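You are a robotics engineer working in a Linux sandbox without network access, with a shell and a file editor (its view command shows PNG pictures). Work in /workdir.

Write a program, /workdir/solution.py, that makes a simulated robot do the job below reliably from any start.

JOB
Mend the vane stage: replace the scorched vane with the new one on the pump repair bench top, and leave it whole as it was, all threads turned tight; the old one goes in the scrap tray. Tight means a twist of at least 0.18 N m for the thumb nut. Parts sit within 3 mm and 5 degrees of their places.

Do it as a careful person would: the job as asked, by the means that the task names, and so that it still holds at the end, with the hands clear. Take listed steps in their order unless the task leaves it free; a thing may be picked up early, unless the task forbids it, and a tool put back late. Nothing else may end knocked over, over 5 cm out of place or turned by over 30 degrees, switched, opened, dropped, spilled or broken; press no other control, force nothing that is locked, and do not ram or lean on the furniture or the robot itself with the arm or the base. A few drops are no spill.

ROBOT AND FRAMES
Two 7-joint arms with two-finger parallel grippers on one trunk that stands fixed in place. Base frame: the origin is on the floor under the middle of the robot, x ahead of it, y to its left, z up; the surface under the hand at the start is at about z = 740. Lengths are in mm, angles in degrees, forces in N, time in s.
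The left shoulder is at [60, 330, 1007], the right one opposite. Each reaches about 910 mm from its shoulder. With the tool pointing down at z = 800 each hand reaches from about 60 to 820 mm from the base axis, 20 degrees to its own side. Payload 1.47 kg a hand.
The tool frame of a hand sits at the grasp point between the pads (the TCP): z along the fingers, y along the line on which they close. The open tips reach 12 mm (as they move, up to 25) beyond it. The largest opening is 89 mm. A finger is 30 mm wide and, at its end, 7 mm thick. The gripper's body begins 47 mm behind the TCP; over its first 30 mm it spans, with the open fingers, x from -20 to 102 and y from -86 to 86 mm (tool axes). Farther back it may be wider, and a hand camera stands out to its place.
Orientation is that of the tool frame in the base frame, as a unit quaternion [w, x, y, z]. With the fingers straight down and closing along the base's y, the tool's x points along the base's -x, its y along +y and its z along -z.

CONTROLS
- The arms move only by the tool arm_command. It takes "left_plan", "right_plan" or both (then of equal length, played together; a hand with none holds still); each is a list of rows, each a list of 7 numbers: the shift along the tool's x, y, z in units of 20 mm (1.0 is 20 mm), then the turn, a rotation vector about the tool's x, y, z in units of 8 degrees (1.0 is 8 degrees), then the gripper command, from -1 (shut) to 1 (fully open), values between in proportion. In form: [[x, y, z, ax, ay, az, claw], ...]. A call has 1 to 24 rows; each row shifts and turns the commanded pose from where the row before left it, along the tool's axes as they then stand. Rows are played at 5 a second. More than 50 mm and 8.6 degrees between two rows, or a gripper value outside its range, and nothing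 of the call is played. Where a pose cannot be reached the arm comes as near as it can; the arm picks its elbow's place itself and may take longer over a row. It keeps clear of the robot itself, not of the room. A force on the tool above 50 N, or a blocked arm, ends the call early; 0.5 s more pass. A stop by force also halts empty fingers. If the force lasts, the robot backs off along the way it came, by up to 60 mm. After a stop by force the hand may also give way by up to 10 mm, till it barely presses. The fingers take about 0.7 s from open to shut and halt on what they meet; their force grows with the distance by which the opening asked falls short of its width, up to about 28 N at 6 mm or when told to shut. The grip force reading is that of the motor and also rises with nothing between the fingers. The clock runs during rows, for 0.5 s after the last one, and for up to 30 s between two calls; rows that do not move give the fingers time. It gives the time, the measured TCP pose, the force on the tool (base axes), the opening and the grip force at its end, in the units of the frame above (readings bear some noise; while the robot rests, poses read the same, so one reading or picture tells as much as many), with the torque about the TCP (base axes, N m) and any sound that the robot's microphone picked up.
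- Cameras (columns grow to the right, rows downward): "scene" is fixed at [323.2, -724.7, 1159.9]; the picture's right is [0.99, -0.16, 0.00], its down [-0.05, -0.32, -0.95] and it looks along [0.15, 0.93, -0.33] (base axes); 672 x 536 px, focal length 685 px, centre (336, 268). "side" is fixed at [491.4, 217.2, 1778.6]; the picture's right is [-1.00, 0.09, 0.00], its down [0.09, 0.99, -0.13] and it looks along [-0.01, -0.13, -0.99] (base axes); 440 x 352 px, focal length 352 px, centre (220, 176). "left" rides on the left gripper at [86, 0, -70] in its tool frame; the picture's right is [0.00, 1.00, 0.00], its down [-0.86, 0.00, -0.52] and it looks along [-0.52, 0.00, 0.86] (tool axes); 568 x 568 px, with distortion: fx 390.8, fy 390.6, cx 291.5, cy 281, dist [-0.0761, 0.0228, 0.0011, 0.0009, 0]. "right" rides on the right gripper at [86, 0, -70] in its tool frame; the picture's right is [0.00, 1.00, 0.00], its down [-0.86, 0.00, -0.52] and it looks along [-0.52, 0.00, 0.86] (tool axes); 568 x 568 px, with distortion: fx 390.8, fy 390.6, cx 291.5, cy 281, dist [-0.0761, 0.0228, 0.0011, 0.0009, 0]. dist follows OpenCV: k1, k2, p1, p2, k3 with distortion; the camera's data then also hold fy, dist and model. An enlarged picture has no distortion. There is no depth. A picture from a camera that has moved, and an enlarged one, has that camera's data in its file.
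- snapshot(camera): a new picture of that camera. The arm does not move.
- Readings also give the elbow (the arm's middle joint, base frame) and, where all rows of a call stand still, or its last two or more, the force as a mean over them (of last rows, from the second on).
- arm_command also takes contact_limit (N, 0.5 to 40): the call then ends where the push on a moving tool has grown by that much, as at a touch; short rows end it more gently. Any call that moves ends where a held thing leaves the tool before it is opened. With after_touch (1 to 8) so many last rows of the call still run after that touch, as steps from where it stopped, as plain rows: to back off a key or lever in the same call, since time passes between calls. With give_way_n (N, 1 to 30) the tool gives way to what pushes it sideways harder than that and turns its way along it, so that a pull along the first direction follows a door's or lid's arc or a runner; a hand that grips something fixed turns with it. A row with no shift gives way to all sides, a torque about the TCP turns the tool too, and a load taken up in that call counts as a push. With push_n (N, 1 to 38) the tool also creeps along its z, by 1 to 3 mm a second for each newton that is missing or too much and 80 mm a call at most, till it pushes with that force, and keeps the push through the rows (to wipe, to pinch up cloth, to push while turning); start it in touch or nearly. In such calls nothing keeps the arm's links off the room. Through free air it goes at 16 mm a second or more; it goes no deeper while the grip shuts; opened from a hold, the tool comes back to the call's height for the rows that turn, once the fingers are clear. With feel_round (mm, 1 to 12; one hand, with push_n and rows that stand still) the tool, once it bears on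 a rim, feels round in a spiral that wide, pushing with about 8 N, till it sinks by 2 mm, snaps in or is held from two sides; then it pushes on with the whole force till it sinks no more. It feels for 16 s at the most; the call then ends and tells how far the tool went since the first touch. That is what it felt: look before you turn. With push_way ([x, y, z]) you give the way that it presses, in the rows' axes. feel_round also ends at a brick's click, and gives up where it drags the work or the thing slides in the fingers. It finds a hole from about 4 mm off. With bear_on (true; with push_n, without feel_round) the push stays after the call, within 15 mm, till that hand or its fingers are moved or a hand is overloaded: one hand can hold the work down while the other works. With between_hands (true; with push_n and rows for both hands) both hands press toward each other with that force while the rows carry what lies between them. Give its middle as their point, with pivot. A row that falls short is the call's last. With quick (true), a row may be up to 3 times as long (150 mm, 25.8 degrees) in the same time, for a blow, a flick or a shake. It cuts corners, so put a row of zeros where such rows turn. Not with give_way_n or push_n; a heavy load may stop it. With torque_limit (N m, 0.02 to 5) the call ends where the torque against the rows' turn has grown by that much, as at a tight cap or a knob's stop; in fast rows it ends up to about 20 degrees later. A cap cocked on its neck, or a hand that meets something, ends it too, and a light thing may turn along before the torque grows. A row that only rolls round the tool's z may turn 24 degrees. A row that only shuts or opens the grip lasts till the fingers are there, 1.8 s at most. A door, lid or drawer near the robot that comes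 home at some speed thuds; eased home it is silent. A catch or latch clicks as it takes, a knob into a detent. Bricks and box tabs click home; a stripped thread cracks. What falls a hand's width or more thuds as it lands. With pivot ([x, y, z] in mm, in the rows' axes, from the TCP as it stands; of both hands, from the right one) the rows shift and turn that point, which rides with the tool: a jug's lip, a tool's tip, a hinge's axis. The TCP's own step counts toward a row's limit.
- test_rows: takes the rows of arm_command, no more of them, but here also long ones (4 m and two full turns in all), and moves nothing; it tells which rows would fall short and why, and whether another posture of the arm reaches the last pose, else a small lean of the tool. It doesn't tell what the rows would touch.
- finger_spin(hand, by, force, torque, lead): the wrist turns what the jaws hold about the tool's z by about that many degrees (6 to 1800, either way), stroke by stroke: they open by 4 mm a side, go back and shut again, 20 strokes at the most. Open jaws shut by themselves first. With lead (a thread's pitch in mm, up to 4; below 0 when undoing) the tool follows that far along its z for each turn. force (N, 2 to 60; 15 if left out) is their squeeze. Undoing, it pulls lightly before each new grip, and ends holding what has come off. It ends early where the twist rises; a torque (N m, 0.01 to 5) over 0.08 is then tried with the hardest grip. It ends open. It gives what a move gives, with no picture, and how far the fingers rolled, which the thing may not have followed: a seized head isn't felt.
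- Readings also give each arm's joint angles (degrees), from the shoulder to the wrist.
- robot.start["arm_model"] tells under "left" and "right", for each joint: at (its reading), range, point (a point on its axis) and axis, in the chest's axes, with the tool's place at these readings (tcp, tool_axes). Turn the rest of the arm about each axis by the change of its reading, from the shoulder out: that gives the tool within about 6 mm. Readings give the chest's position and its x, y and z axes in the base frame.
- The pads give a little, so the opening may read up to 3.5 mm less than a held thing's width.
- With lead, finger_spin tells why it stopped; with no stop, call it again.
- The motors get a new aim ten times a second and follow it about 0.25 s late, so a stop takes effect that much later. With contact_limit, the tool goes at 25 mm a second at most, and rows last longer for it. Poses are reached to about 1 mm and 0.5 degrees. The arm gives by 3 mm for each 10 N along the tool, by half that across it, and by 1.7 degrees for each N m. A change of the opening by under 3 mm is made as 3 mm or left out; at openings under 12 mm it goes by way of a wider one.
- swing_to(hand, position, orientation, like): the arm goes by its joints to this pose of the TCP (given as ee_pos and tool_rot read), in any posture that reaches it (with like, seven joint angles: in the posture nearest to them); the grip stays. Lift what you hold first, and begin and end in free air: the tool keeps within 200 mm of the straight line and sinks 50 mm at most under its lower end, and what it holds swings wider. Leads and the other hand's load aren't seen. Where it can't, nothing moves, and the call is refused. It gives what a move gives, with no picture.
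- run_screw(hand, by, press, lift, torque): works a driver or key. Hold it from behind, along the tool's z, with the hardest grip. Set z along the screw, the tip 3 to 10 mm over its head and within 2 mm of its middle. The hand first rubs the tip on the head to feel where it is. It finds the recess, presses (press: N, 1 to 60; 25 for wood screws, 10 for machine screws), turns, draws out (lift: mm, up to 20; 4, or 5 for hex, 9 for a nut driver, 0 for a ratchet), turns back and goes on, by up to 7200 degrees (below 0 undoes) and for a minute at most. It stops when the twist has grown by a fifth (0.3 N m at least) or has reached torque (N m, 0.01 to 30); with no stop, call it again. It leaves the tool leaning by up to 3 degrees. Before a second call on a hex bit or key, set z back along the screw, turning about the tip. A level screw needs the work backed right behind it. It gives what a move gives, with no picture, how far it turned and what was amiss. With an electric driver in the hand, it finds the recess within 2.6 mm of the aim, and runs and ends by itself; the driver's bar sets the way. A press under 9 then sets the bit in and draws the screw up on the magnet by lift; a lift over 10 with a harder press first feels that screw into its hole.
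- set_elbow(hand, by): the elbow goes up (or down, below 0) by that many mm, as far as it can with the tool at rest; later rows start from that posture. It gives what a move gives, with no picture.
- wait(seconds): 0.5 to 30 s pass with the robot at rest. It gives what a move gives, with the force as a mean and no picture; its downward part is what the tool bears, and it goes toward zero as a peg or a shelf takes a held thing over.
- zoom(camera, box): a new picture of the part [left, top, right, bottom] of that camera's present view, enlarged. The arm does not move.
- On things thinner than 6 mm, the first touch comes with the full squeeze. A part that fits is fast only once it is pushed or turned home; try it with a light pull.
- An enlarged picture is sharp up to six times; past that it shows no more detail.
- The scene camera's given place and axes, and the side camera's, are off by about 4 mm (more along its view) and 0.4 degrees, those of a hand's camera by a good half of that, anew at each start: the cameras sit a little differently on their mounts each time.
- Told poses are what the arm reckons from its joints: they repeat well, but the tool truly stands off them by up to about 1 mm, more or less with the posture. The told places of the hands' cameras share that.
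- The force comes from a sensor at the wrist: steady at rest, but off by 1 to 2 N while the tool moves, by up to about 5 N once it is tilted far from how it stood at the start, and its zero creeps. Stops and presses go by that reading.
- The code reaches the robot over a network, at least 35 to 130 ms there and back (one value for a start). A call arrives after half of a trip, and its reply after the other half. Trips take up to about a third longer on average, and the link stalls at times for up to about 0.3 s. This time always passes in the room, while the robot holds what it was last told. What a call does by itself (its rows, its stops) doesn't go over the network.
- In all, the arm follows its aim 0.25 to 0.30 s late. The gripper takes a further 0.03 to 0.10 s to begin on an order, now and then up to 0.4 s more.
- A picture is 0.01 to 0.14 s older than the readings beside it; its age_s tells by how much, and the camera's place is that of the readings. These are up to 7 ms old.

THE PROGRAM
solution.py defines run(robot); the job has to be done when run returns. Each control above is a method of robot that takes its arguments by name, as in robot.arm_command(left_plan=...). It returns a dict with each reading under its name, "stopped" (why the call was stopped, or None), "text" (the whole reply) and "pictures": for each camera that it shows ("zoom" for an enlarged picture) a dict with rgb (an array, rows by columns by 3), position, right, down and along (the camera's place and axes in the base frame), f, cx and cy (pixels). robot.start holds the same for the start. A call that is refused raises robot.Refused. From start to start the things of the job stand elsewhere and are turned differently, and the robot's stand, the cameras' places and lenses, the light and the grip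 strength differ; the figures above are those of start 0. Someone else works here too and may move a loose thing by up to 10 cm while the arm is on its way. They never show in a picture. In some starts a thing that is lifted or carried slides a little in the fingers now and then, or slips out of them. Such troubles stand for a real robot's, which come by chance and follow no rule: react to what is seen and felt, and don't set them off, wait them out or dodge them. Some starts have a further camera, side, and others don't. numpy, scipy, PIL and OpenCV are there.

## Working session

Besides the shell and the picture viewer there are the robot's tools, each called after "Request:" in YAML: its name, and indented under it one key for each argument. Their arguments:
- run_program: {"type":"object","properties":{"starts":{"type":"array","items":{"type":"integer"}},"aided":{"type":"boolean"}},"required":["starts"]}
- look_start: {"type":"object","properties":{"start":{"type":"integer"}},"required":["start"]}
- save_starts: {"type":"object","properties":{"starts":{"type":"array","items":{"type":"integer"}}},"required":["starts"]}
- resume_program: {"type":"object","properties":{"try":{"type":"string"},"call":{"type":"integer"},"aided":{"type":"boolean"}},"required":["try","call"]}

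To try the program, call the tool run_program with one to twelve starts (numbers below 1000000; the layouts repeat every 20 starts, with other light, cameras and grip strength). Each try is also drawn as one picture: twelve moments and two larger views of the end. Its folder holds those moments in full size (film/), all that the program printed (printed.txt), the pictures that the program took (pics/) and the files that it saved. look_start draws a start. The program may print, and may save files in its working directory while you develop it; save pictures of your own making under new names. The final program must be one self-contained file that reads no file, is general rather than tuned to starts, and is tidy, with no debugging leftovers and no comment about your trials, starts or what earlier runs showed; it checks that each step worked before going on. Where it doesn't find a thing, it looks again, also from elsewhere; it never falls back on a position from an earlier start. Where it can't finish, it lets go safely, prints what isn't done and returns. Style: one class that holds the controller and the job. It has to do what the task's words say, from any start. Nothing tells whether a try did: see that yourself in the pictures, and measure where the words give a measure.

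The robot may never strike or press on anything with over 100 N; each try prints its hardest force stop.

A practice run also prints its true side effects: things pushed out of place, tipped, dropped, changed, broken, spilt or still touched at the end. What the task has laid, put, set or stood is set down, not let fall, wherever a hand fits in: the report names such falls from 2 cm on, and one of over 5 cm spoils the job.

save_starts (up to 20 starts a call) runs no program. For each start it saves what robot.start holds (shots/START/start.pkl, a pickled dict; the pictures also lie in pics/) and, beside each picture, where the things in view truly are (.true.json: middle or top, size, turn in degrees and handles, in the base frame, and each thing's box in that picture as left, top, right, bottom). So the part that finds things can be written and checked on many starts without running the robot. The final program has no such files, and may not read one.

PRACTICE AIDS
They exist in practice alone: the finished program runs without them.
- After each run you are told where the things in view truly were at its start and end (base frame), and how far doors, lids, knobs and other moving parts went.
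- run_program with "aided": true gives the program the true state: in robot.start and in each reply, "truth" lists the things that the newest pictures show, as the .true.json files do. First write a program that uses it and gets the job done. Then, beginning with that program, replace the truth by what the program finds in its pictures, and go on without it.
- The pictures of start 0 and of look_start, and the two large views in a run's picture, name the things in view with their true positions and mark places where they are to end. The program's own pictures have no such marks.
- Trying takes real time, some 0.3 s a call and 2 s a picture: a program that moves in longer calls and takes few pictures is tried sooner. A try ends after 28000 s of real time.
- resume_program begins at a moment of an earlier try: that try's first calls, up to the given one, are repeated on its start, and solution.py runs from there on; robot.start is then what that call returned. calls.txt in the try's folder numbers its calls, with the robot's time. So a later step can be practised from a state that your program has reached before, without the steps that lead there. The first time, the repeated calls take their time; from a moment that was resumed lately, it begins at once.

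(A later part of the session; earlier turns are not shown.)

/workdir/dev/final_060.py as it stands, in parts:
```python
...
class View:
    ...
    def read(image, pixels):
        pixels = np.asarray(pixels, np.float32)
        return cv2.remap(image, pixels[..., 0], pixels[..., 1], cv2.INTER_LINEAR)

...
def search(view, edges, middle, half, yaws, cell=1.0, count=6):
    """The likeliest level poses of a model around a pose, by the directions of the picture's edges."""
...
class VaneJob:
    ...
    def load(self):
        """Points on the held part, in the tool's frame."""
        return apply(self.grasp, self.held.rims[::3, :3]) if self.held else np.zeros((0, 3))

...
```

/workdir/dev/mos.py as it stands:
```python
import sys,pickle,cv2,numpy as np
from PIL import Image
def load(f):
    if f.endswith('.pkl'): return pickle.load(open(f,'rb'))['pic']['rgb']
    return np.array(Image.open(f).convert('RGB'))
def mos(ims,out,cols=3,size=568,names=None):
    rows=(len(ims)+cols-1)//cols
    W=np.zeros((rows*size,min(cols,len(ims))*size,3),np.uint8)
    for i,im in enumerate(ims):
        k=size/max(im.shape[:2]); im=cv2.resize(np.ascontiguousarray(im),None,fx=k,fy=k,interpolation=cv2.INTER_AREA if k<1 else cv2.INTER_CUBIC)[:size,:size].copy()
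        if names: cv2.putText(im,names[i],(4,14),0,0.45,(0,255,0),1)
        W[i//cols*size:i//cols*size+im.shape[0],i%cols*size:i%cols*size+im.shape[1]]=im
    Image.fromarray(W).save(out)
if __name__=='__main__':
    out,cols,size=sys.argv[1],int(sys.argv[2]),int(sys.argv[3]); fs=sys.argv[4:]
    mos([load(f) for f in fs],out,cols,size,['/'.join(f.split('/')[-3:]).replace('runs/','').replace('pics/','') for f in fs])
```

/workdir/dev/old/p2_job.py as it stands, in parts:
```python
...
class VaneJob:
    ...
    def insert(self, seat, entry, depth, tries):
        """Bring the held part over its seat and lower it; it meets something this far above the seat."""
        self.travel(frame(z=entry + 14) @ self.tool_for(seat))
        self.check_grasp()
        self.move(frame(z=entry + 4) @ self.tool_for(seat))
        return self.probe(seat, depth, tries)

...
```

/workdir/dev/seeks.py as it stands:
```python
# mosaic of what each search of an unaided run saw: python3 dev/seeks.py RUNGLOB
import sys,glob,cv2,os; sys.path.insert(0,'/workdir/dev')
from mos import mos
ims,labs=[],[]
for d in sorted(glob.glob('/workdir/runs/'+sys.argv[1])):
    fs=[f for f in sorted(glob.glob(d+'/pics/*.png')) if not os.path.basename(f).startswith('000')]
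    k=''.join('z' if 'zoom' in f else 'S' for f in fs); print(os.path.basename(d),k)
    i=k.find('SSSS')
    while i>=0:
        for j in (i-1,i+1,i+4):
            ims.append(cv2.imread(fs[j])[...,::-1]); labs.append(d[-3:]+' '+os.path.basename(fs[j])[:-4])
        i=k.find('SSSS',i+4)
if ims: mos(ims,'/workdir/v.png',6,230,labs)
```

View /workdir/v.png

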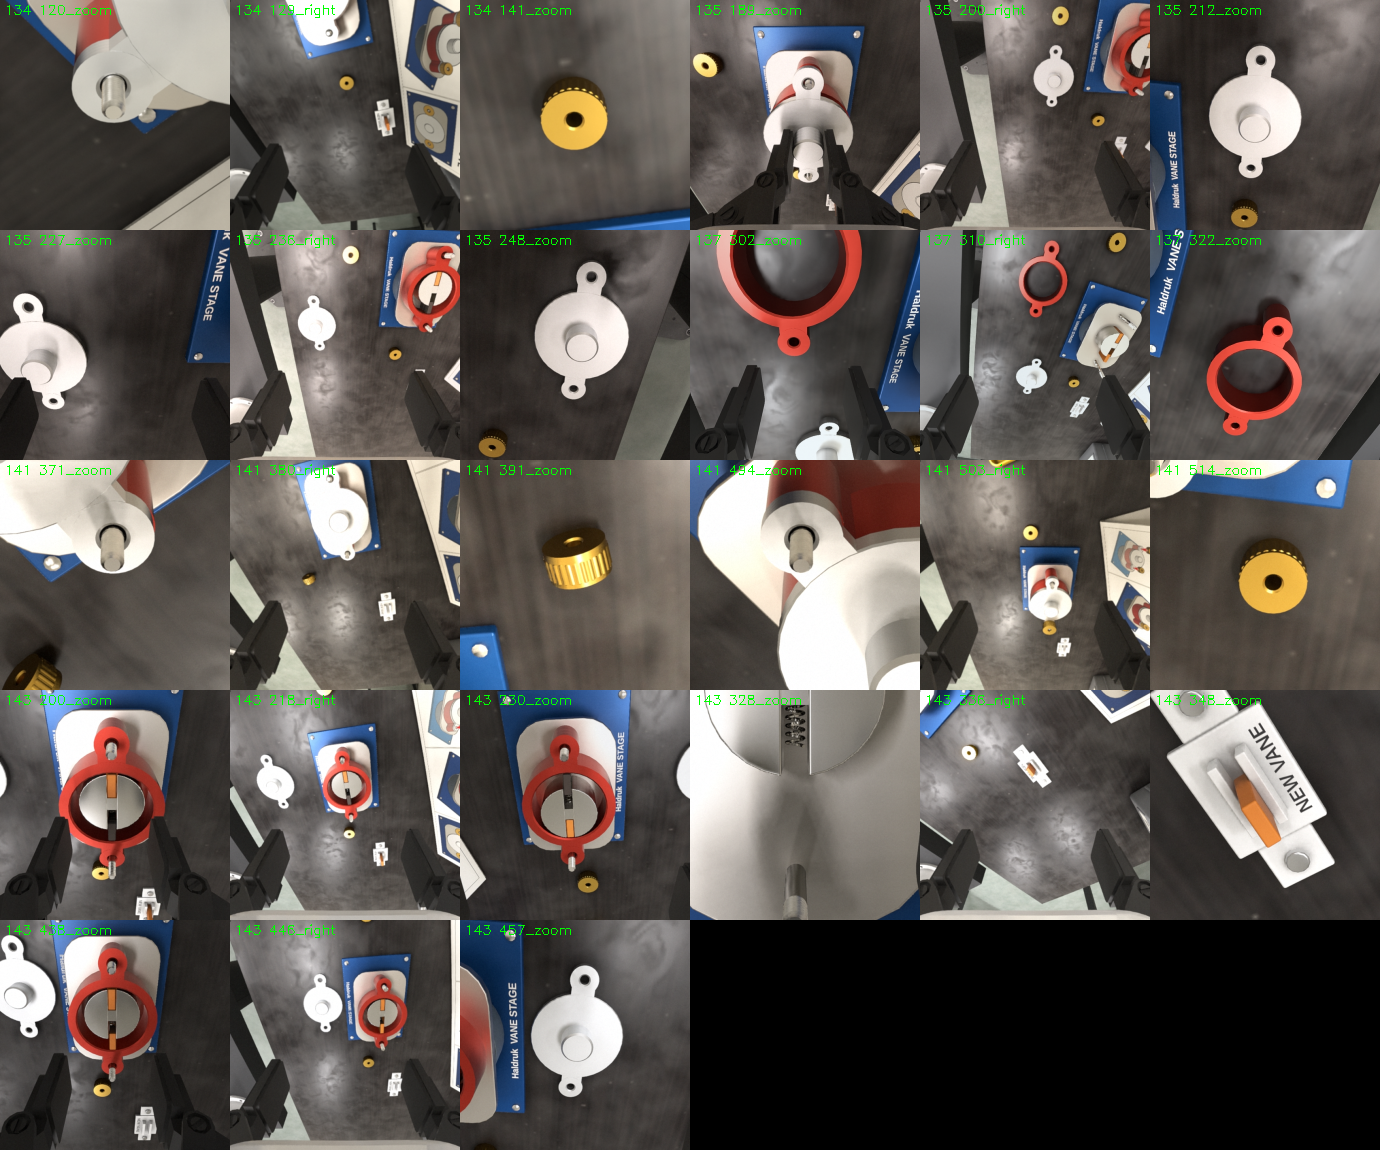

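```bash
cd /workdir && sed -n 420,545p runs/060_start135/calls.txt | tr '\n' ';'; echo; python3 - <<'E'
import sys,glob,cv2,os; sys.path.insert(0,'/workdir/dev')
from mos import mos
ims,labs=[],[]
for s in (134,139,136,137):
    fs=[f for f in sorted(glob.glob('/workdir/runs/060_start%d/pics/*zoom.png'%s))]
    for f in fs[-11:-8]:
        ims.append(cv2.imread(f)[...,::-1]); labs.append('%d %s'%(s,os.path.basename(f)))
mos(ims,'/workdir/v.png',6,240,labs)
E
```

```text
420 686.9 s arm_command;421 687.8 s arm_command;422 688.9 s arm_command;423 690.2 s arm_command;424 691.3 s arm_command;425 692.4 s wait;426 692.6 s zoom;427 694.8 s arm_command;428 695.9 s wait;429 696.1 s zoom;430 697.1 s arm_command;431 698.4 s arm_command;432 699.3 s arm_command;433 700.9 s arm_command;434 701.8 s arm_command;435 702.7 s arm_command;436 703.6 s arm_command;437 704.9 s arm_command;438 706.1 s arm_command;439 708.4 s arm_command;440 709.6 s wait;441 709.7 s zoom;442 710.6 s arm_command;443 711.5 s arm_command;444 712.9 s arm_command;445 714.2 s arm_command;446 715.1 s arm_command;447 717.6 s arm_command;448 721.7 s arm_command;449 725.0 s arm_command;450 728.5 s arm_command;451 731.8 s arm_command;452 735.7 s arm_command;453 739.0 s arm_command;454 742.7 s arm_command;455 746.0 s arm_command;456 749.1 s arm_command;457 752.4 s arm_command;458 755.7 s arm_command;459 759.0 s arm_command;460 762.3 s arm_command;461 765.6 s arm_command;462 769.3 s arm_command;463 772.5 s arm_command;464 776.0 s arm_command;465 779.4 s arm_command;466 780.9 s arm_command;467 782.9 s arm_command;468 784.0 s arm_command;469 784.9 s arm_command;470 785.8 s arm_command;471 786.7 s arm_command;472 787.6 s arm_command;473 788.6 s arm_command;474 789.5 s arm_command;475 790.4 s arm_command;476 791.3 s arm_command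;477 792.2 s arm_command;478 793.1 s arm_command;479 794.0 s arm_command;480 794.8 s arm_command;481 795.9 s arm_command;482 797.2 s arm_command;483 798.3 s arm_command;484 799.5 s wait;485 799.6 s zoom;486 800.9 s arm_command;487 805.4 s arm_command;
```

View /workdir/v.png

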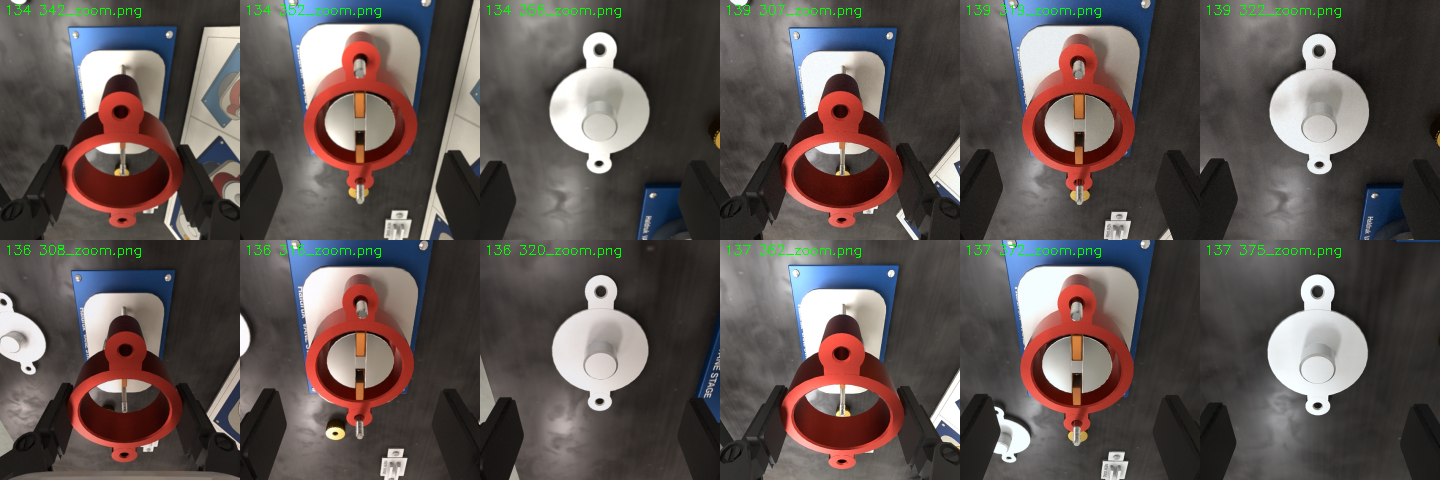

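```bash
cd /workdir && cat > solution.py <<'E'
def run(robot):
    def show(tag, s): print(tag, s['time_s'], s['right_wrist_torque'], s['right_grip_width'], s['right_ee_pos'], s['right_joint angles'][6], [(t['name'], t['centre'], t['yaw']) for t in s.get('truth') or [] if 'nut' in t['name']])
    show('start', robot.start)
    show('wait', robot.wait(seconds=0.5))
    for i in range(2):
        show('back', robot.arm_command(right_plan=[[0, 0, 0, 0, 0, 0, -0.19]]))
    show('pic', robot.snapshot(camera='right'))
    show('shut', robot.arm_command(right_plan=[[0, 0, 0, 0, 0, 0, -1]]))
    for i in range(6):
        show('turn', robot.arm_command(right_plan=[[0, 0, 0, 0, 0, 0.25, -1]]))
        show('pic', robot.snapshot(camera='right'))
    robot.arm_command(right_plan=[[0, 0, 0, 0, 0, 0, 0]])
E
```

```text
(no output)
```

Request:
resume_program:
  try: "060_start135"
  call: 480
  aided: true

```text
start 135: the program crashed; ended at 798 s after 4 calls; force stops 0; side effects: none; picture: runs/061_start135/film.png
truly, at the start (base frame, mm): vane middle [556.0, -200.0, 758.0], turned -90.0 degrees; stator ring middle [496.0, 50.0, 801.0], turned -90.0 degrees; end cover middle [496.0, 50.0, 828.0], turned -90.0 degrees; thumb nut middle [496.0, 100.0, 830.0], turned -90.0 degrees; thumb nut middle [496.0, 0.0, 830.0], turned -90.0 degrees; scrap top [438.0, 266.0, 744.0], turned -122.0 degrees; scrap tray middle [438.0, 266.0, 752.0], turned -122.0 degrees; vane stage leaflet middle [772.0, -3.0, 873.0], turned -105.0 degrees
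truly, at the end (base frame, mm): vane middle [496.0, 29.0, 800.0], turned -90.0 degrees; stator ring middle [496.0, 50.0, 801.0], turned -90.0 degrees; end cover middle [496.0, 50.0, 828.0], turned -90.0 degrees; thumb nut middle [496.0, 100.0, 830.0], turned -32.0 degrees; thumb nut middle [496.0, 0.0, 830.0], turned 78.0 degrees; scorched vane middle [436.0, 265.0, 758.0], turned -89.0 degrees; scrap top [438.0, 266.0, 744.0], turned -122.0 degrees; scrap tray middle [438.0, 266.0, 752.0], turned -122.0 degrees; vane stage leaflet middle [772.0, -3.0, 873.0], turned -105.0 degrees
start 794.8 [0.01, -0.01, 0.45] 25.2 [495.5, 99.6, 850.9] 15.2 [('thumb nut', [496.0, 100.0, 830.0], -31.0), ('thumb nut', [496.0, 0.0, 830.0], 78.0)]
wait 796.0 [-0.09, -0.06, 0.21] 25.2 [495.5, 99.6, 850.9] 15.5 [('thumb nut', [496.0, 100.0, 830.0], -32.0), ('thumb nut', [496.0, 0.0, 830.0], 78.0)]
back 797.1 [0.0, 0.0, 0.01] 36.0 [495.6, 99.6, 850.9] 16.0 [('thumb nut', [496.0, 100.0, 830.0], -32.0), ('thumb nut', [496.0, 0.0, 830.0], 78.0)]
back 798.0 [-0.02, 0.0, 0.01] 36.0 [495.5, 99.6, 850.9] 16.0 [('thumb nut', [496.0, 100.0, 830.0], -32.0), ('thumb nut', [496.0, 0.0, 830.0], 78.0)]
Traceback (most recent call last):
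  File "solution.py", line 7, in run
    show('pic', robot.snapshot(camera='right'))
    ~~~~^^^^^^^^^^^^^^^^^^^^^^^^^^^^^^^^^^^^^^^
  File "solution.py", line 2, in show
    def show(tag, s): print(tag, s['time_s'], s['right_wrist_torque'], s['right_grip_width'], s['right_ee_pos'], s['right_joint angles'][6], [(t['name'], t['centre'], t['yaw']) for t in s.get('truth') or [] if 'nut' in t['name']])
                                 ~^^^^^^^^^^
KeyError: 'time_s'
```

```bash
cd /workdir && cp dev/final_060.py solution.py && python3 - <<'E'
import pickle,glob,re
for r in sorted(glob.glob('runs/0[345]*')):
    vs=sorted(glob.glob(r+'/v*.pkl'))
    if not vs: continue
    try: L=open(r+'/log.txt').read()
    except: continue
    if 'is mended' not in L: continue
    d=pickle.load(open(vs[-1],'rb'))
    n=sorted((t['centre'][1],t['centre'][2],t['yaw'],t.get('tilt')) for t in d['truth'] or [] if 'nut' in t['name'] and 'centre' in t)
    print(r[5:],[(int(a[2]),a[1]) for a in n],'flip' if '> flip' in L else '','nutdrop' if re.search('DROPPED thumb|seek \w+ thumb',L) else '')
E
```

```text
032_start1 [(103, 830.0), (102, 830.0)]  
032_start14 [(105, 830.0), (95, 830.0)]  
032_start2 [(106, 830.0), (96, 830.0)]  
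032_start3 [(91, 830.0), (92, 830.0)]  
032_start6 [(59, 830.0), (80, 830.0)]  
039_start10 [(51, 830.0), (93, 830.0)]  nutdrop
039_start11 [(-53, 830.0), (73, 830.0)]  
039_start12 [(67, 830.0), (67, 830.0)]  
039_start13 [(81, 830.0), (-25, 830.0)]  
039_start15 [(112, 830.0), (91, 830.0)]  
039_start17 [(103, 830.0), (98, 830.0)]  
039_start18 [(94, 830.0), (98, 830.0)]  
039_start19 [(104, 830.0), (98, 830.0)]  
039_start7 [(103, 830.0), (111, 830.0)]  
039_start8 [(83, 830.0), (99, 830.0)]  
039_start9 [(-125, 830.0), (100, 830.0)] flip nutdrop
040_start21 [(105, 830.0), (97, 830.0)]  
040_start23 [(76, 830.0), (100, 830.0)]  
040_start24 [(92, 830.0), (97, 830.0)]  nutdrop
040_start25 [(78, 830.0), (88, 830.0)]  
040_start27 [(102, 830.0), (111, 830.0)]  
040_start29 [(89, 830.0), (92, 830.0)]  nutdrop
040_start33 [(-142, 830.0), (88, 830.0)] flip nutdrop
042_start54 [(79, 830.0), (122, 830.0)]  nutdrop
043_start40 [(80, 830.0), (108, 830.0)]  nutdrop
043_start42 [(76, 830.0), (95, 830.0)]  nutdrop
043_start46 [(90, 830.0), (100, 830.0)]  nutdrop
043_start48 [(82, 830.0), (90, 830.0)]  
043_start50 [(-64, 830.0), (95, 830.0)]  
043_start52 [(76, 830.0), (98, 830.0)]  
043_start53 [(90, 830.0), (88, 830.0)]  nutdrop
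043_start57 [(114, 830.0), (-176, 830.0)]  nutdrop
043_start59 [(80, 830.0), (119, 830.0)]  nutdrop
046_start36 [(83, 830.0), (94, 830.0)]  nutdrop
046_start37 [(99, 830.0), (98, 830.0)]  
046_start41 [(60, 830.0), (115, 830.0)]  nutdrop
046_start43 [(79, 830.0), (95, 830.0)]  
046_start44 [(81, 830.0), (93, 830.0)]  nutdrop
046_start45 [(80, 830.0), (95, 830.0)]  
046_start47 [(93, 830.0), (99, 830.0)]  
046_start49 []  
046_start51 [(82, 830.0), (92, 830.0)]  
046_start55 [(65, 830.0), (91, 830.0)]  nutdrop
046_start56 [(78, 830.0), (93, 830.0)]  
046_start58 [(89, 830.0), (81, 830.0)]  nutdrop
047_start60 [(80, 830.0), (99, 830.0)]  
047_start61 [(-50, 830.0), (101, 830.0)]  nutdrop
047_start63 [(76, 830.0), (-61, 830.0)]  
047_start65 [(78, 830.0), (107, 830.0)]  
047_start66 []  
047_start67 [(98, 830.0), (120, 830.0)]  nutdrop
047_start68 [(71, 830.0), (88, 830.0)]  
047_start69 [(-33, 830.0), (90, 830.0)]  nutdrop
047_start70 [(52, 830.0), (67, 830.0)]  
047_start71 [(59, 830.0), (91, 830.0)]  
048_start62 [(76, 830.0), (96, 830.0)]  
048_start64 [(79, 830.0), (76, 830.0)]  nutdrop
048_start72 [(77, 830.0), (95, 830.0)]  
048_start73 [(79, 830.0), (91, 830.0)]  
048_start74 [(62, 830.0), (104, 830.0)]  nutdrop
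048_start75 [(79, 830.0), (108, 830.0)]  nutdrop
048_start76 []  
048_start78 [(77, 830.0), (90, 830.0)]  
048_start79 [(67, 830.0), (87, 830.0)]  
048_start80 [(79, 830.0), (96, 830.0)]  
048_start81 [(64, 830.0), (112, 830.0)]  nutdrop
051_start82 [(79, 830.0), (96, 830.0)]  nutdrop
051_start83 [(76, 830.0), (103, 830.0)]  
051_start85 [(62, 830.0), (-25, 830.0)]  nutdrop
051_start86 [(71, 830.0), (95, 830.0)]  nutdrop
051_start87 [(74, 830.0), (111, 830.0)]  nutdrop
051_start88 [(86, 830.0), (103, 830.0)]  
051_start89 [(92, 830.0), (101, 830.0)]  
051_start90 [(76, 830.0), (96, 830.0)]  
051_start91 [(-84, 830.0), (-36, 830.0)]  
051_start92 [(-66, 830.0), (75, 830.0)]  
051_start93 [(79, 830.0), (99, 830.0)]  
058_start115 [(83, 830.0), (91, 830.0)]  
059_start80 [(-57, 830.0), (99, 830.0)]  nutdrop
059_start81 [(74, 830.0), (152, 830.0)]  nutdrop
059_start84 [(87, 830.0), (89, 830.0)]  nutdrop
059_start87 [(71, 830.0), (92, 830.0)]  
059_start94 [(70, 830.0), (87, 830.0)]  
059_start95 [(83, 830.0), (90, 830.0)]  
059_start96 [(76, 830.0), (91, 830.0)]  
059_start97 [(91, 830.0), (90, 830.0)]  nutdrop
059_start98 [(83, 830.0), (-105, 830.0)] flip nutdrop
059_start99 []  <stdin>:10: SyntaxWarning: invalid escape sequence '\w'
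```

```bash
cd /workdir && for r in 051_start91 051_start92 047_start63 051_start93 051_start90; do echo == $r; awk '/> screw_on/{p=1} p' runs/$r/log.txt | grep "TRUE thumb\|torque grew\|tighten =\|onto_studs right\|feel_to.* 6 =" | cut -c1-210; done
```

```text
== 051_start91
 719.1  > onto_studs right <495.5 -99.1 828.1 y54.9>
 722.4   TRUE thumb nut [  1.1  -0.8 -19.6] -49.0 0 [848.0, 863.0]
 729.0   feel_to <495.1 -99.5 852.9 y54.8 t0.2,-0.3> 6 = 3.55  at <495.3 -99.2 856.5 y54.8 t0.1,-0.5> F [1.1, -0.2, 1.0] w 24.9
 791.9   # stopped in row 5 (right hand): the torque grew by   F [-1.0, 1.0, 0.9] w 25.2 [494.7, -98.7, 849.1] J [52.8, 14.4, -25.6, 121.4, 8.4, 45.8, -83.9]
0.00 0.26 0.41 0.47  798.7  tighten = True 
 816.3  > onto_studs right <495.7 0.9 828.1 y36.5>
 819.5   TRUE thumb nut [ -0.4  -0.8 -19.1] -11.0 0 [849.0, 863.0]
 825.4   feel_to <496.1 0.5 852.3 y36.5 t-0.1,-0.3> 6 = 3.43  at <496.0 0.7 855.7 y36.7 t-0.3,-0.3> F [0.9, -0.5, 1.1] w 25.5
 886.9   # stopped in row 4 (right hand): the torque grew by   F [0.1, -1.3, 1.0] w 24.9 [495.1, -0.1, 849.4] J [45.9, 22.5, -9.5, 108.0, 4.2, 50.1, -95.2]
0.00 0.14 0.18 0.16 0.11 0.08 0.05 0.23 0.26 0.28 0.31 0.45  900.0  tighten = True 
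== 051_start92
 649.2  > onto_studs right <444.5 1.4 828.8 y69.7>
 652.4   TRUE thumb nut [  1.1  -1.2 -20.7] -38.0 0 [848.0, 862.0]
 656.5   feel_to <444.9 1.2 853.4 y69.9 t0.4,-0.1> 6 = 3.54  at <445.0 1.7 856.9 y70.2 t0.5,-0.1> F [0.5, -0.9, 0.9] w 24.9
 720.4   # stopped in row 6 (right hand): the torque grew by   F [-0.2, -1.0, -0.2] w 24.9 [444.1, 1.2, 849.8] J [42.3, 15.5, -1.5, 117.8, 0.3, 46.6, -80.4]
0.00 0.35 0.31  726.5  tighten = True 
 743.0  > onto_studs right <444.3 101.4 828.8 y63.0>
 746.5   TRUE thumb nut [  1.   -1.3 -20.2] 103.0 0 [849.0, 863.0]
 750.4   feel_to <444.4 101.1 853.0 y63.5> 6 = 3.49  at <445.1 101.3 856.5 y63.4 t0.4,-0.0> F [0.0, -2.2, 4.5] w 25.2
 816.1   # stopped in row 4 (right hand): the torque grew by   F [0.8, -0.1, -0.2] w 24.9 [443.9, 101.4, 849.5] J [35.7, 28.5, 14.7, 99.5, -8.7, 53.3, -71.7]
-0.01 0.23 0.25 0.43 0.46  823.4  tighten = True 
== 047_start63
 654.3  > onto_studs right <495.3 -48.8 828.6 y54.6>
 657.8   TRUE thumb nut [ -0.3  -1.  -19.7] 105.0 1 [849.0, 864.0]
 664.7   feel_to <495.7 -49.1 852.9 y54.5> 6 = 3.09  at <496.3 -48.9 856.0 y54.6 t-0.2,0.4> F [0.4, -0.9, 4.4] w 25.9
 731.6   # stopped in row 4 (right hand): the torque grew by   F [0.0, 1.3, 0.0] w 24.7 [494.6, -49.1, 849.5] J [-6.8, 23.1, 42.8, 114.5, -20.1, 50.1, -73.3]
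0.02 0.32 0.24 0.22 0.16 0.13 0.05 0.24 0.34 0.42  744.2  tighten = True 
 761.7  > onto_studs right <495.9 51.2 828.6 y36.1>
 765.1   TRUE thumb nut [ -0.6  -0.6 -20.5] -37.0 0 [848.0, 862.0]
 769.8   feel_to <496.3 50.5 853.3 y36.4 t-0.0,0.3> 6 = 3.19  at <496.3 50.4 856.5 y36.4 t-0.1,0.3> F [-1.0, -0.6, 0.6] w 24.7
 835.0   # stopped in row 5 (right hand): the torque grew by   F [-0.5, 3.1, -0.1] w 24.7 [494.4, 51.7, 849.0] J [13.2, 32.3, 33.3, 98.7, -20.7, 55.5, -61.7]
0.01 0.08 0.12 0.14 0.16 0.23 0.28 0.29 0.33 0.39  847.8  tighten = True 
== 051_start93
 865.9  > onto_studs right <443.9 -49.1 828.3 y55.0>
 869.2   TRUE thumb nut [  0.8  -0.5 -19.6] 109.0 0 [847.0, 862.0]
 874.4   feel_to <444.6 -49.9 852.6 y54.7 t-0.3,-0.4> 6 = 3.51  at <445.1 -49.4 856.1 y54.7 t-0.3,-0.8> F [-0.2, 0.1, -0.3] w 26.1
 935.4   # stopped in row 6 (right hand): the torque grew by   F [-0.6, -2.2, 1.1] w 25.5 [444.8, -49.1, 850.3] J [61.5, 11.6, -26.0, 124.6, 7.2, 45.3, -84.2]
0.00 0.02 0.12 0.15 0.18 0.21 0.28 0.28 0.34 0.38  947.7  tighten = True 
 967.1  > onto_studs right <443.8 50.9 828.3 y33.7>
 970.6   TRUE thumb nut [  1.8   0.  -19.9] 118.0 0 [848.0, 862.0]
 975.0   feel_to <444.7 50.1 852.5 y33.9> 6 = 3.14  at <444.5 50.1 855.6 y34.0 t0.3,0.3> F [0.1, 0.4, 0.0] w 25.5
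1035.2   # stopped in row 4 (right hand): the torque grew by   F [-0.4, 0.2, 0.1] w 26.1 [443.9, 51.7, 849.5] J [54.5, 21.6, -10.5, 109.3, 5.0, 49.5, -91.9]
0.00 0.02 0.18 0.21 0.26 0.30 0.34 1044.8  tighten = True 
== 051_start90
 674.4  > onto_studs right <495.6 -49.1 829.1 y54.5>
 677.7   TRUE thumb nut [  0.2  -0.2 -21.8] 105.0 0 [848.0, 862.0]
 682.6   feel_to <495.8 -50.3 854.4 y54.3> 6 = 2.88  at <496.2 -50.0 857.3 y53.9 t-0.3,-0.2> F [-1.4, -0.1, 4.4] w 26.1
 744.4   # stopped in row 4 (right hand): the torque grew by   F [-1.4, 0.8, -0.5] w 25.0 [495.5, -49.3, 850.4] J [36.0, 17.4, -3.5, 115.0, 1.5, 47.8, -88.8]
0.00 0.26 0.24 0.18 0.12 0.09 0.01 0.26 0.35 0.42  756.7  tighten = True 
 774.7  > onto_studs right <495.3 50.9 829.1 y36.3>
 778.0   TRUE thumb nut [  0.3  -0.4 -21.1] 121.0 0 [849.0, 863.0]
 782.5   feel_to <495.8 50.4 854.3 y36.4> 6 = 3.16  at <496.2 50.5 857.4 y36.4> F [0.0, -0.9, -0.8] w 25.7
 843.5   # stopped in row 4 (right hand): the torque grew by   F [-0.4, -1.0, -0.6] w 25.0 [495.0, 51.0, 850.3] J [32.9, 28.0, 9.6, 99.3, -5.5, 53.1, -92.4]
0.00 0.13 0.07 0.01 0.29 0.33 0.41  853.2  tighten = True 
```

```bash
cd /workdir && cmp solution.py runs/060_start130/solution.py && echo same
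```

```text
same
```

Request:
run_program:
  starts: [140,142,144,145,146,147,148,149,4156,77012,500317,999983]

```text
start 140: the program ran to its end; ended at 668 s after 409 calls; force stops 0; side effects: none; picture: runs/062_start140/film.png
truly, at the start (base frame, mm): vane middle [506.0, -200.0, 758.0], turned -90.0 degrees; stator ring middle [446.0, 50.0, 801.0], turned -90.0 degrees; end cover middle [446.0, 50.0, 828.0], turned -90.0 degrees; thumb nut middle [446.0, 100.0, 830.0], turned -90.0 degrees; thumb nut middle [446.0, 0.0, 830.0], turned -90.0 degrees; scrap top [547.0, 358.0, 744.0], turned -123.0 degrees; scrap tray middle [547.0, 358.0, 752.0], turned -123.0 degrees
truly, at the end (base frame, mm): vane middle [446.0, 71.0, 800.0], turned -90.0 degrees; stator ring middle [446.0, 50.0, 801.0], turned -90.0 degrees; end cover middle [446.0, 50.0, 828.0], turned -90.0 degrees; thumb nut middle [446.0, 100.0, 830.0], turned 105.0 degrees; thumb nut middle [446.0, 0.0, 830.0], turned 79.0 degrees; scorched vane middle [544.0, 351.0, 758.0], turned -105.0 degrees; scrap top [547.0, 358.0, 744.0], turned -123.0 degrees; scrap tray middle [547.0, 358.0, 752.0], turned -123.0 degrees; ring binder middle [736.0, 590.0, 899.0], turned -90.0 degrees
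The vane stage is mended.

start 142: the program ran to its end; ended at 676 s after 411 calls; force stops 0; side effects: none; picture: runs/062_start142/film.png
truly, at the start (base frame, mm): vane middle [506.0, -200.0, 758.0], turned -90.0 degrees; stator ring middle [446.0, 50.0, 801.0], turned -90.0 degrees; end cover middle [446.0, 50.0, 828.0], turned -90.0 degrees; thumb nut middle [446.0, 100.0, 830.0], turned -90.0 degrees; thumb nut middle [446.0, 0.0, 830.0], turned -90.0 degrees; scrap top [391.0, 334.0, 744.0], turned -64.0 degrees; scrap tray middle [391.0, 334.0, 752.0], turned -64.0 degrees; vane stage leaflet middle [666.0, 126.0, 873.0], turned -92.0 degrees
truly, at the end (base frame, mm): vane middle [447.0, 29.0, 800.0], turned -90.0 degrees; vane middle [446.0, 71.0, 800.0], turned -90.0 degrees; stator ring middle [446.0, 50.0, 801.0], turned -90.0 degrees; end cover middle [447.0, 50.0, 828.0], turned -90.0 degrees; thumb nut middle [446.0, 100.0, 830.0], turned 96.0 degrees; thumb nut middle [446.0, 0.0, 830.0], turned 80.0 degrees; scorched vane middle [389.0, 331.0, 758.0], turned -90.0 degrees; scrap top [391.0, 334.0, 744.0], turned -64.0 degrees; scrap tray middle [391.0, 334.0, 752.0], turned -64.0 degrees
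The vane stage is mended.

start 144: the program ran to its end; ended at 706 s after 438 calls; force stops 0; side effects: none; picture: runs/062_start144/film.png
truly, at the start (base frame, mm): vane middle [606.0, -350.0, 758.0], turned -90.0 degrees; stator ring middle [546.0, -100.0, 801.0], turned -90.0 degrees; end cover middle [546.0, -100.0, 828.0], turned -90.0 degrees; thumb nut middle [546.0, -50.0, 830.0], turned -90.0 degrees; thumb nut middle [546.0, -150.0, 830.0], turned -90.0 degrees; scrap top [573.0, 181.0, 744.0], turned -108.0 degrees; scrap tray middle [573.0, 181.0, 752.0], turned -108.0 degrees; vane stage leaflet middle [795.0, -146.0, 873.0], turned -79.0 degrees
truly, at the end (base frame, mm): stator ring middle [546.0, -100.0, 801.0], turned -90.0 degrees; end cover middle [546.0, -100.0, 828.0], turned -90.0 degrees; thumb nut middle [546.0, -50.0, 830.0], turned 92.0 degrees; thumb nut middle [546.0, -150.0, 830.0], turned 92.0 degrees; scorched vane middle [567.0, 183.0, 758.0], turned -90.0 degrees; scrap top [573.0, 181.0, 744.0], turned -108.0 degrees; scrap tray middle [573.0, 181.0, 752.0], turned -108.0 degrees
The vane stage is mended.

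start 145: the program ran to its end; ended at 636 s after 404 calls; force stops 0; side effects: none; picture: runs/062_start145/film.png
truly, at the start (base frame, mm): vane middle [556.0, -350.0, 758.0], turned -90.0 degrees; stator ring middle [496.0, -100.0, 801.0], turned -90.0 degrees; end cover middle [496.0, -100.0, 828.0], turned -90.0 degrees; thumb nut middle [496.0, -50.0, 830.0], turned -90.0 degrees; thumb nut middle [496.0, -150.0, 830.0], turned -90.0 degrees; scrap top [539.0, 199.0, 744.0], turned -61.0 degrees; scrap tray middle [539.0, 199.0, 752.0], turned -61.0 degrees
truly, at the end (base frame, mm): vane middle [496.0, -121.0, 800.0], turned -90.0 degrees; stator ring middle [497.0, -100.0, 801.0], turned -90.0 degrees; end cover middle [496.0, -100.0, 828.0], turned -90.0 degrees; thumb nut middle [496.0, -50.0, 830.0], turned 90.0 degrees; thumb nut middle [496.0, -150.0, 830.0], turned 65.0 degrees; scorched vane middle [532.0, 201.0, 758.0], turned -90.0 degrees; scrap top [539.0, 199.0, 744.0], turned -61.0 degrees; scrap tray middle [539.0, 199.0, 752.0], turned -61.0 degrees
The vane stage is mended.

start 146: the program ran to its end; ended at 798 s after 529 calls; force stops 0; side effects: none; picture: runs/062_start146/film.png
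truly, at the start (base frame, mm): vane middle [556.0, -300.0, 758.0], turned -90.0 degrees; stator ring middle [496.0, -50.0, 801.0], turned -90.0 degrees; end cover middle [496.0, -50.0, 828.0], turned -90.0 degrees; thumb nut middle [496.0, 0.0, 830.0], turned -90.0 degrees; thumb nut middle [496.0, -100.0, 830.0], turned -90.0 degrees; scrap top [620.0, 261.0, 744.0], turned -68.0 degrees; scrap tray middle [620.0, 261.0, 752.0], turned -68.0 degrees
truly, at the end (base frame, mm): vane middle [496.0, -71.0, 800.0], turned -90.0 degrees; vane middle [496.0, -29.0, 800.0], turned -90.0 degrees; stator ring middle [496.0, -49.0, 801.0], turned -90.0 degrees; end cover middle [496.0, -49.0, 828.0], turned -90.0 degrees; thumb nut middle [496.0, 0.0, 830.0], turned 99.0 degrees; thumb nut middle [496.0, -100.0, 830.0], turned 69.0 degrees; scorched vane middle [617.0, 263.0, 758.0], turned -120.0 degrees; scrap top [620.0, 261.0, 744.0], turned -68.0 degrees; scrap tray middle [620.0, 261.0, 752.0], turned -68.0 degrees
The vane stage is mended.

start 147: the program ran to its end; ended at 690 s after 421 calls; force stops 0; side effects: none; picture: runs/062_start147/film.png
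truly, at the start (base frame, mm): vane middle [656.0, -200.0, 758.0], turned -90.0 degrees; stator ring middle [596.0, 50.0, 801.0], turned -90.0 degrees; end cover middle [596.0, 50.0, 828.0], turned -90.0 degrees; thumb nut middle [596.0, 100.0, 830.0], turned -90.0 degrees; thumb nut middle [596.0, 0.0, 830.0], turned -90.0 degrees; scrap top [556.0, 280.0, 744.0], turned -63.0 degrees; scrap tray middle [556.0, 280.0, 752.0], turned -63.0 degrees
truly, at the end (base frame, mm): vane middle [596.0, 29.0, 800.0], turned -90.0 degrees; stator ring middle [596.0, 50.0, 801.0], turned -90.0 degrees; end cover middle [596.0, 51.0, 828.0], turned -90.0 degrees; thumb nut middle [596.0, 100.0, 830.0], turned 96.0 degrees; thumb nut middle [596.0, 0.0, 830.0], turned 70.0 degrees; scorched vane middle [551.0, 276.0, 758.0], turned -90.0 degrees; scrap top [556.0, 280.0, 744.0], turned -63.0 degrees; scrap tray middle [556.0, 280.0, 752.0], turned -63.0 degrees
The vane stage is mended.

start 148: the program ran to its end; ended at 660 s after 413 calls; force stops 0; side effects: none; picture: runs/062_start148/film.png
truly, at the start (base frame, mm): vane middle [556.0, -300.0, 758.0], turned -90.0 degrees; stator ring middle [496.0, -50.0, 801.0], turned -90.0 degrees; end cover middle [496.0, -50.0, 828.0], turned -90.0 degrees; thumb nut middle [496.0, 0.0, 830.0], turned -90.0 degrees; thumb nut middle [496.0, -100.0, 830.0], turned -90.0 degrees; scrap top [522.0, 239.0, 744.0], turned -97.0 degrees; scrap tray middle [522.0, 239.0, 752.0], turned -97.0 degrees; vane stage leaflet middle [743.0, -74.0, 873.0], turned -93.0 degrees
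truly, at the end (base frame, mm): vane middle [496.0, -71.0, 800.0], turned -90.0 degrees; vane middle [496.0, -29.0, 800.0], turned -90.0 degrees; stator ring middle [497.0, -50.0, 801.0], turned -90.0 degrees; end cover middle [496.0, -49.0, 828.0], turned -90.0 degrees; thumb nut middle [496.0, 0.0, 830.0], turned 97.0 degrees; thumb nut middle [496.0, -100.0, 830.0], turned 80.0 degrees; scorched vane middle [518.0, 237.0, 758.0], turned -90.0 degrees; scrap top [522.0, 239.0, 744.0], turned -97.0 degrees; scrap tray middle [522.0, 239.0, 752.0], turned -97.0 degrees
The vane stage is mended.

start 149: the program ran to its end; ended at 646 s after 412 calls; force stops 0; side effects: none; picture: runs/062_start149/film.png
truly, at the start (base frame, mm): vane middle [606.0, -350.0, 758.0], turned -90.0 degrees; stator ring middle [546.0, -100.0, 801.0], turned -90.0 degrees; end cover middle [546.0, -100.0, 828.0], turned -90.0 degrees; thumb nut middle [546.0, -50.0, 830.0], turned -90.0 degrees; thumb nut middle [546.0, -150.0, 830.0], turned -90.0 degrees; scrap top [568.0, 200.0, 744.0], turned -100.0 degrees; scrap tray middle [568.0, 200.0, 752.0], turned -100.0 degrees
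truly, at the end (base frame, mm): vane middle [546.0, -121.0, 800.0], turned -90.0 degrees; stator ring middle [546.0, -100.0, 801.0], turned -90.0 degrees; end cover middle [547.0, -99.0, 828.0], turned -90.0 degrees; thumb nut middle [546.0, -50.0, 830.0], turned 101.0 degrees; thumb nut middle [546.0, -150.0, 830.0], turned 92.0 degrees; scorched vane middle [564.0, 199.0, 758.0], turned -90.0 degrees; scrap top [568.0, 200.0, 744.0], turned -100.0 degrees; scrap tray middle [568.0, 200.0, 752.0], turned -100.0 degrees
The vane stage is mended.

start 4156: the program ran to its end; ended at 808 s after 496 calls; force stops 0; side effects: none; picture: runs/062_start4156/film.png
truly, at the start (base frame, mm): vane middle [656.0, -250.0, 758.0], turned -90.0 degrees; stator ring middle [596.0, 0.0, 801.0], turned -90.0 degrees; end cover middle [596.0, 0.0, 828.0], turned -90.0 degrees; thumb nut middle [596.0, 50.0, 830.0], turned -90.0 degrees; thumb nut middle [596.0, -50.0, 830.0], turned -90.0 degrees; scrap top [628.0, 274.0, 744.0], turned -103.0 degrees; scrap tray middle [628.0, 274.0, 752.0], turned -103.0 degrees
truly, at the end (base frame, mm): vane middle [596.0, -21.0, 800.0], turned -90.0 degrees; stator ring middle [596.0, 0.0, 801.0], turned -90.0 degrees; end cover middle [596.0, 1.0, 828.0], turned -90.0 degrees; thumb nut middle [596.0, 50.0, 830.0], turned 98.0 degrees; thumb nut middle [596.0, -50.0, 830.0], turned -126.0 degrees; scorched vane middle [620.0, 269.0, 758.0], turned -90.0 degrees; scrap top [628.0, 274.0, 744.0], turned -103.0 degrees
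The vane stage is mended.

start 77012: the program ran to its end; ended at 688 s after 403 calls; force stops 0; side effects: none; picture: runs/062_start77012/film.png
truly, at the start (base frame, mm): vane middle [506.0, -200.0, 758.0], turned -90.0 degrees; stator ring middle [446.0, 50.0, 801.0], turned -90.0 degrees; end cover middle [446.0, 50.0, 828.0], turned -90.0 degrees; thumb nut middle [446.0, 100.0, 830.0], turned -90.0 degrees; thumb nut middle [446.0, 0.0, 830.0], turned -90.0 degrees; scrap top [471.0, 275.0, 744.0], turned -81.0 degrees; scrap tray middle [471.0, 275.0, 752.0], turned -81.0 degrees
truly, at the end (base frame, mm): vane middle [446.0, 29.0, 800.0], turned -90.0 degrees; vane middle [446.0, 71.0, 800.0], turned -90.0 degrees; stator ring middle [446.0, 50.0, 801.0], turned -90.0 degrees; end cover middle [446.0, 50.0, 828.0], turned -90.0 degrees; thumb nut middle [446.0, 100.0, 830.0], turned 84.0 degrees; thumb nut middle [446.0, 0.0, 830.0], turned 79.0 degrees; scorched vane middle [467.0, 273.0, 758.0], turned -90.0 degrees; scrap top [471.0, 275.0, 744.0], turned -81.0 degrees; scrap tray middle [471.0, 275.0, 752.0], turned -81.0 degrees; ring binder middle [736.0, 590.0, 899.0], turned -90.0 degrees
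The vane stage is mended.

start 500317: the program ran to its end; ended at 950 s after 582 calls; force stops 0; side effects: none; picture: runs/062_start500317/film.png
truly, at the start (base frame, mm): vane middle [506.0, -150.0, 758.0], turned -90.0 degrees; stator ring middle [446.0, 100.0, 801.0], turned -90.0 degrees; end cover middle [446.0, 100.0, 828.0], turned -90.0 degrees; thumb nut middle [446.0, 150.0, 830.0], turned -90.0 degrees; thumb nut middle [446.0, 50.0, 830.0], turned -90.0 degrees; scrap top [609.0, 316.0, 744.0], turned -88.0 degrees; scrap tray middle [609.0, 316.0, 752.0], turned -88.0 degrees; ring binder middle [736.0, 640.0, 899.0], turned -90.0 degrees
truly, at the end (base frame, mm): vane middle [446.0, 79.0, 800.0], turned -90.0 degrees; stator ring middle [446.0, 100.0, 801.0], turned -90.0 degrees; end cover middle [446.0, 100.0, 828.0], turned -90.0 degrees; thumb nut middle [446.0, 150.0, 830.0], turned 101.0 degrees; thumb nut middle [446.0, 50.0, 830.0], turned 102.0 degrees; scorched vane middle [606.0, 316.0, 747.0], turned 45.0 degrees; scrap top [609.0, 316.0, 744.0], turned -88.0 degrees; ring binder middle [736.0, 640.0, 899.0], turned -90.0 degrees
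The vane stage is mended.

start 999983: the program ran to its end; ended at 681 s after 419 calls; force stops 0; side effects: none; picture: runs/062_start999983/film.png
truly, at the start (base frame, mm): vane middle [556.0, -250.0, 758.0], turned -90.0 degrees; stator ring middle [496.0, 0.0, 801.0], turned -90.0 degrees; end cover middle [496.0, 0.0, 828.0], turned -90.0 degrees; thumb nut middle [496.0, 50.0, 830.0], turned -90.0 degrees; thumb nut middle [496.0, -50.0, 830.0], turned -90.0 degrees; scrap top [486.0, 325.0, 744.0], turned -70.0 degrees; scrap tray middle [486.0, 325.0, 752.0], turned -70.0 degrees; vane stage leaflet middle [759.0, -41.0, 873.0], turned -76.0 degrees
truly, at the end (base frame, mm): vane middle [496.0, 21.0, 800.0], turned -90.0 degrees; stator ring middle [496.0, 0.0, 801.0], turned -90.0 degrees; end cover middle [496.0, 0.0, 828.0], turned -90.0 degrees; thumb nut middle [496.0, 50.0, 830.0], turned 101.0 degrees; thumb nut middle [496.0, -50.0, 830.0], turned 75.0 degrees; scorched vane middle [482.0, 323.0, 758.0], turned -90.0 degrees; scrap top [486.0, 325.0, 744.0], turned -70.0 degrees; scrap tray middle [486.0, 325.0, 752.0], turned -70.0 degrees
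The vane stage is mended.
```

```bash
cd /workdir && python3 dev/seeks.py '062_*'; cp v.png v_seeks.png; python3 - <<'E'
import sys,glob,cv2,os; sys.path.insert(0,'/workdir/dev')
from mos import mos
ims,labs=[],[]
for s in (140,144,999983):
    fs=[f for f in sorted(glob.glob('/workdir/runs/062_start%d/pics/*zoom.png'%s))]
    for f in fs[-13:-9]:
        ims.append(cv2.imread(f)[...,::-1]); labs.append('%d %s'%(s,os.path.basename(f)))
mos(ims,'/workdir/v.png',6,240,labs)
E
```

```text
062_start140 zzzzzzzzzzzzSzzzzzzzzzzzzzzSSzzzzzzzzzzzzzzzzzz
062_start142 zzzzzzzzzzzzSzzzzzzzzzzzzzzSSzzzzzzzzzzzzzzzzzz
062_start144 zzzzzzzzzzzzSzzzzzzzzzzzzzzzSSzzzzzzzzzzzzzzzzzz
062_start145 zzzzzzzzzzzzSzzzzzzzzzzzzzzSSzzzzzzzzzzzzzzzzzz
062_start146 zzzzzzzzzzzzSzzzzzzzzzzzzzzSSzzzzzzzzzzzSSSSzzzzzzzzzzSSSSzzzzzzzzzzz
062_start147 SSzzzzzzzzzzzzSzzzzzzzzzzzzzzSSzzzzzzzzzzzzzzzzzz
062_start148 zzzzzzzzzzzzSzzzzzzzzzzzzzzSSzzzzzzzzzzzzzzzzzz
062_start149 zzzzzzzzzzzzSzzzzzzzzzzzzzzSSzzzzzzzzzzzzzzzzzz
062_start4156 zzzzzzzzzzzzSzzzSSSSzzzzzzzzzzzzzzzzSSzzzzzzzzzzzzzzzzzzzzzz
062_start500317 zzzzzzzzzzzzSzzzzzzzzzzzzzzzSSSSzzzzzSSSSzzzzzSSSSzzzzzSSSSzzzzSSzzzzzzzzzzzzzzzzzz
062_start77012 zzzzzzzzzzzzSzzzzzzzzzzzzzzSSzzzzzzzzzzzzzzzzzz
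062_start999983 zzzzzzzzzzzzSzzzzzzzzzzzzzzzSSzzzzzzzzzzzzzzzzzz
```

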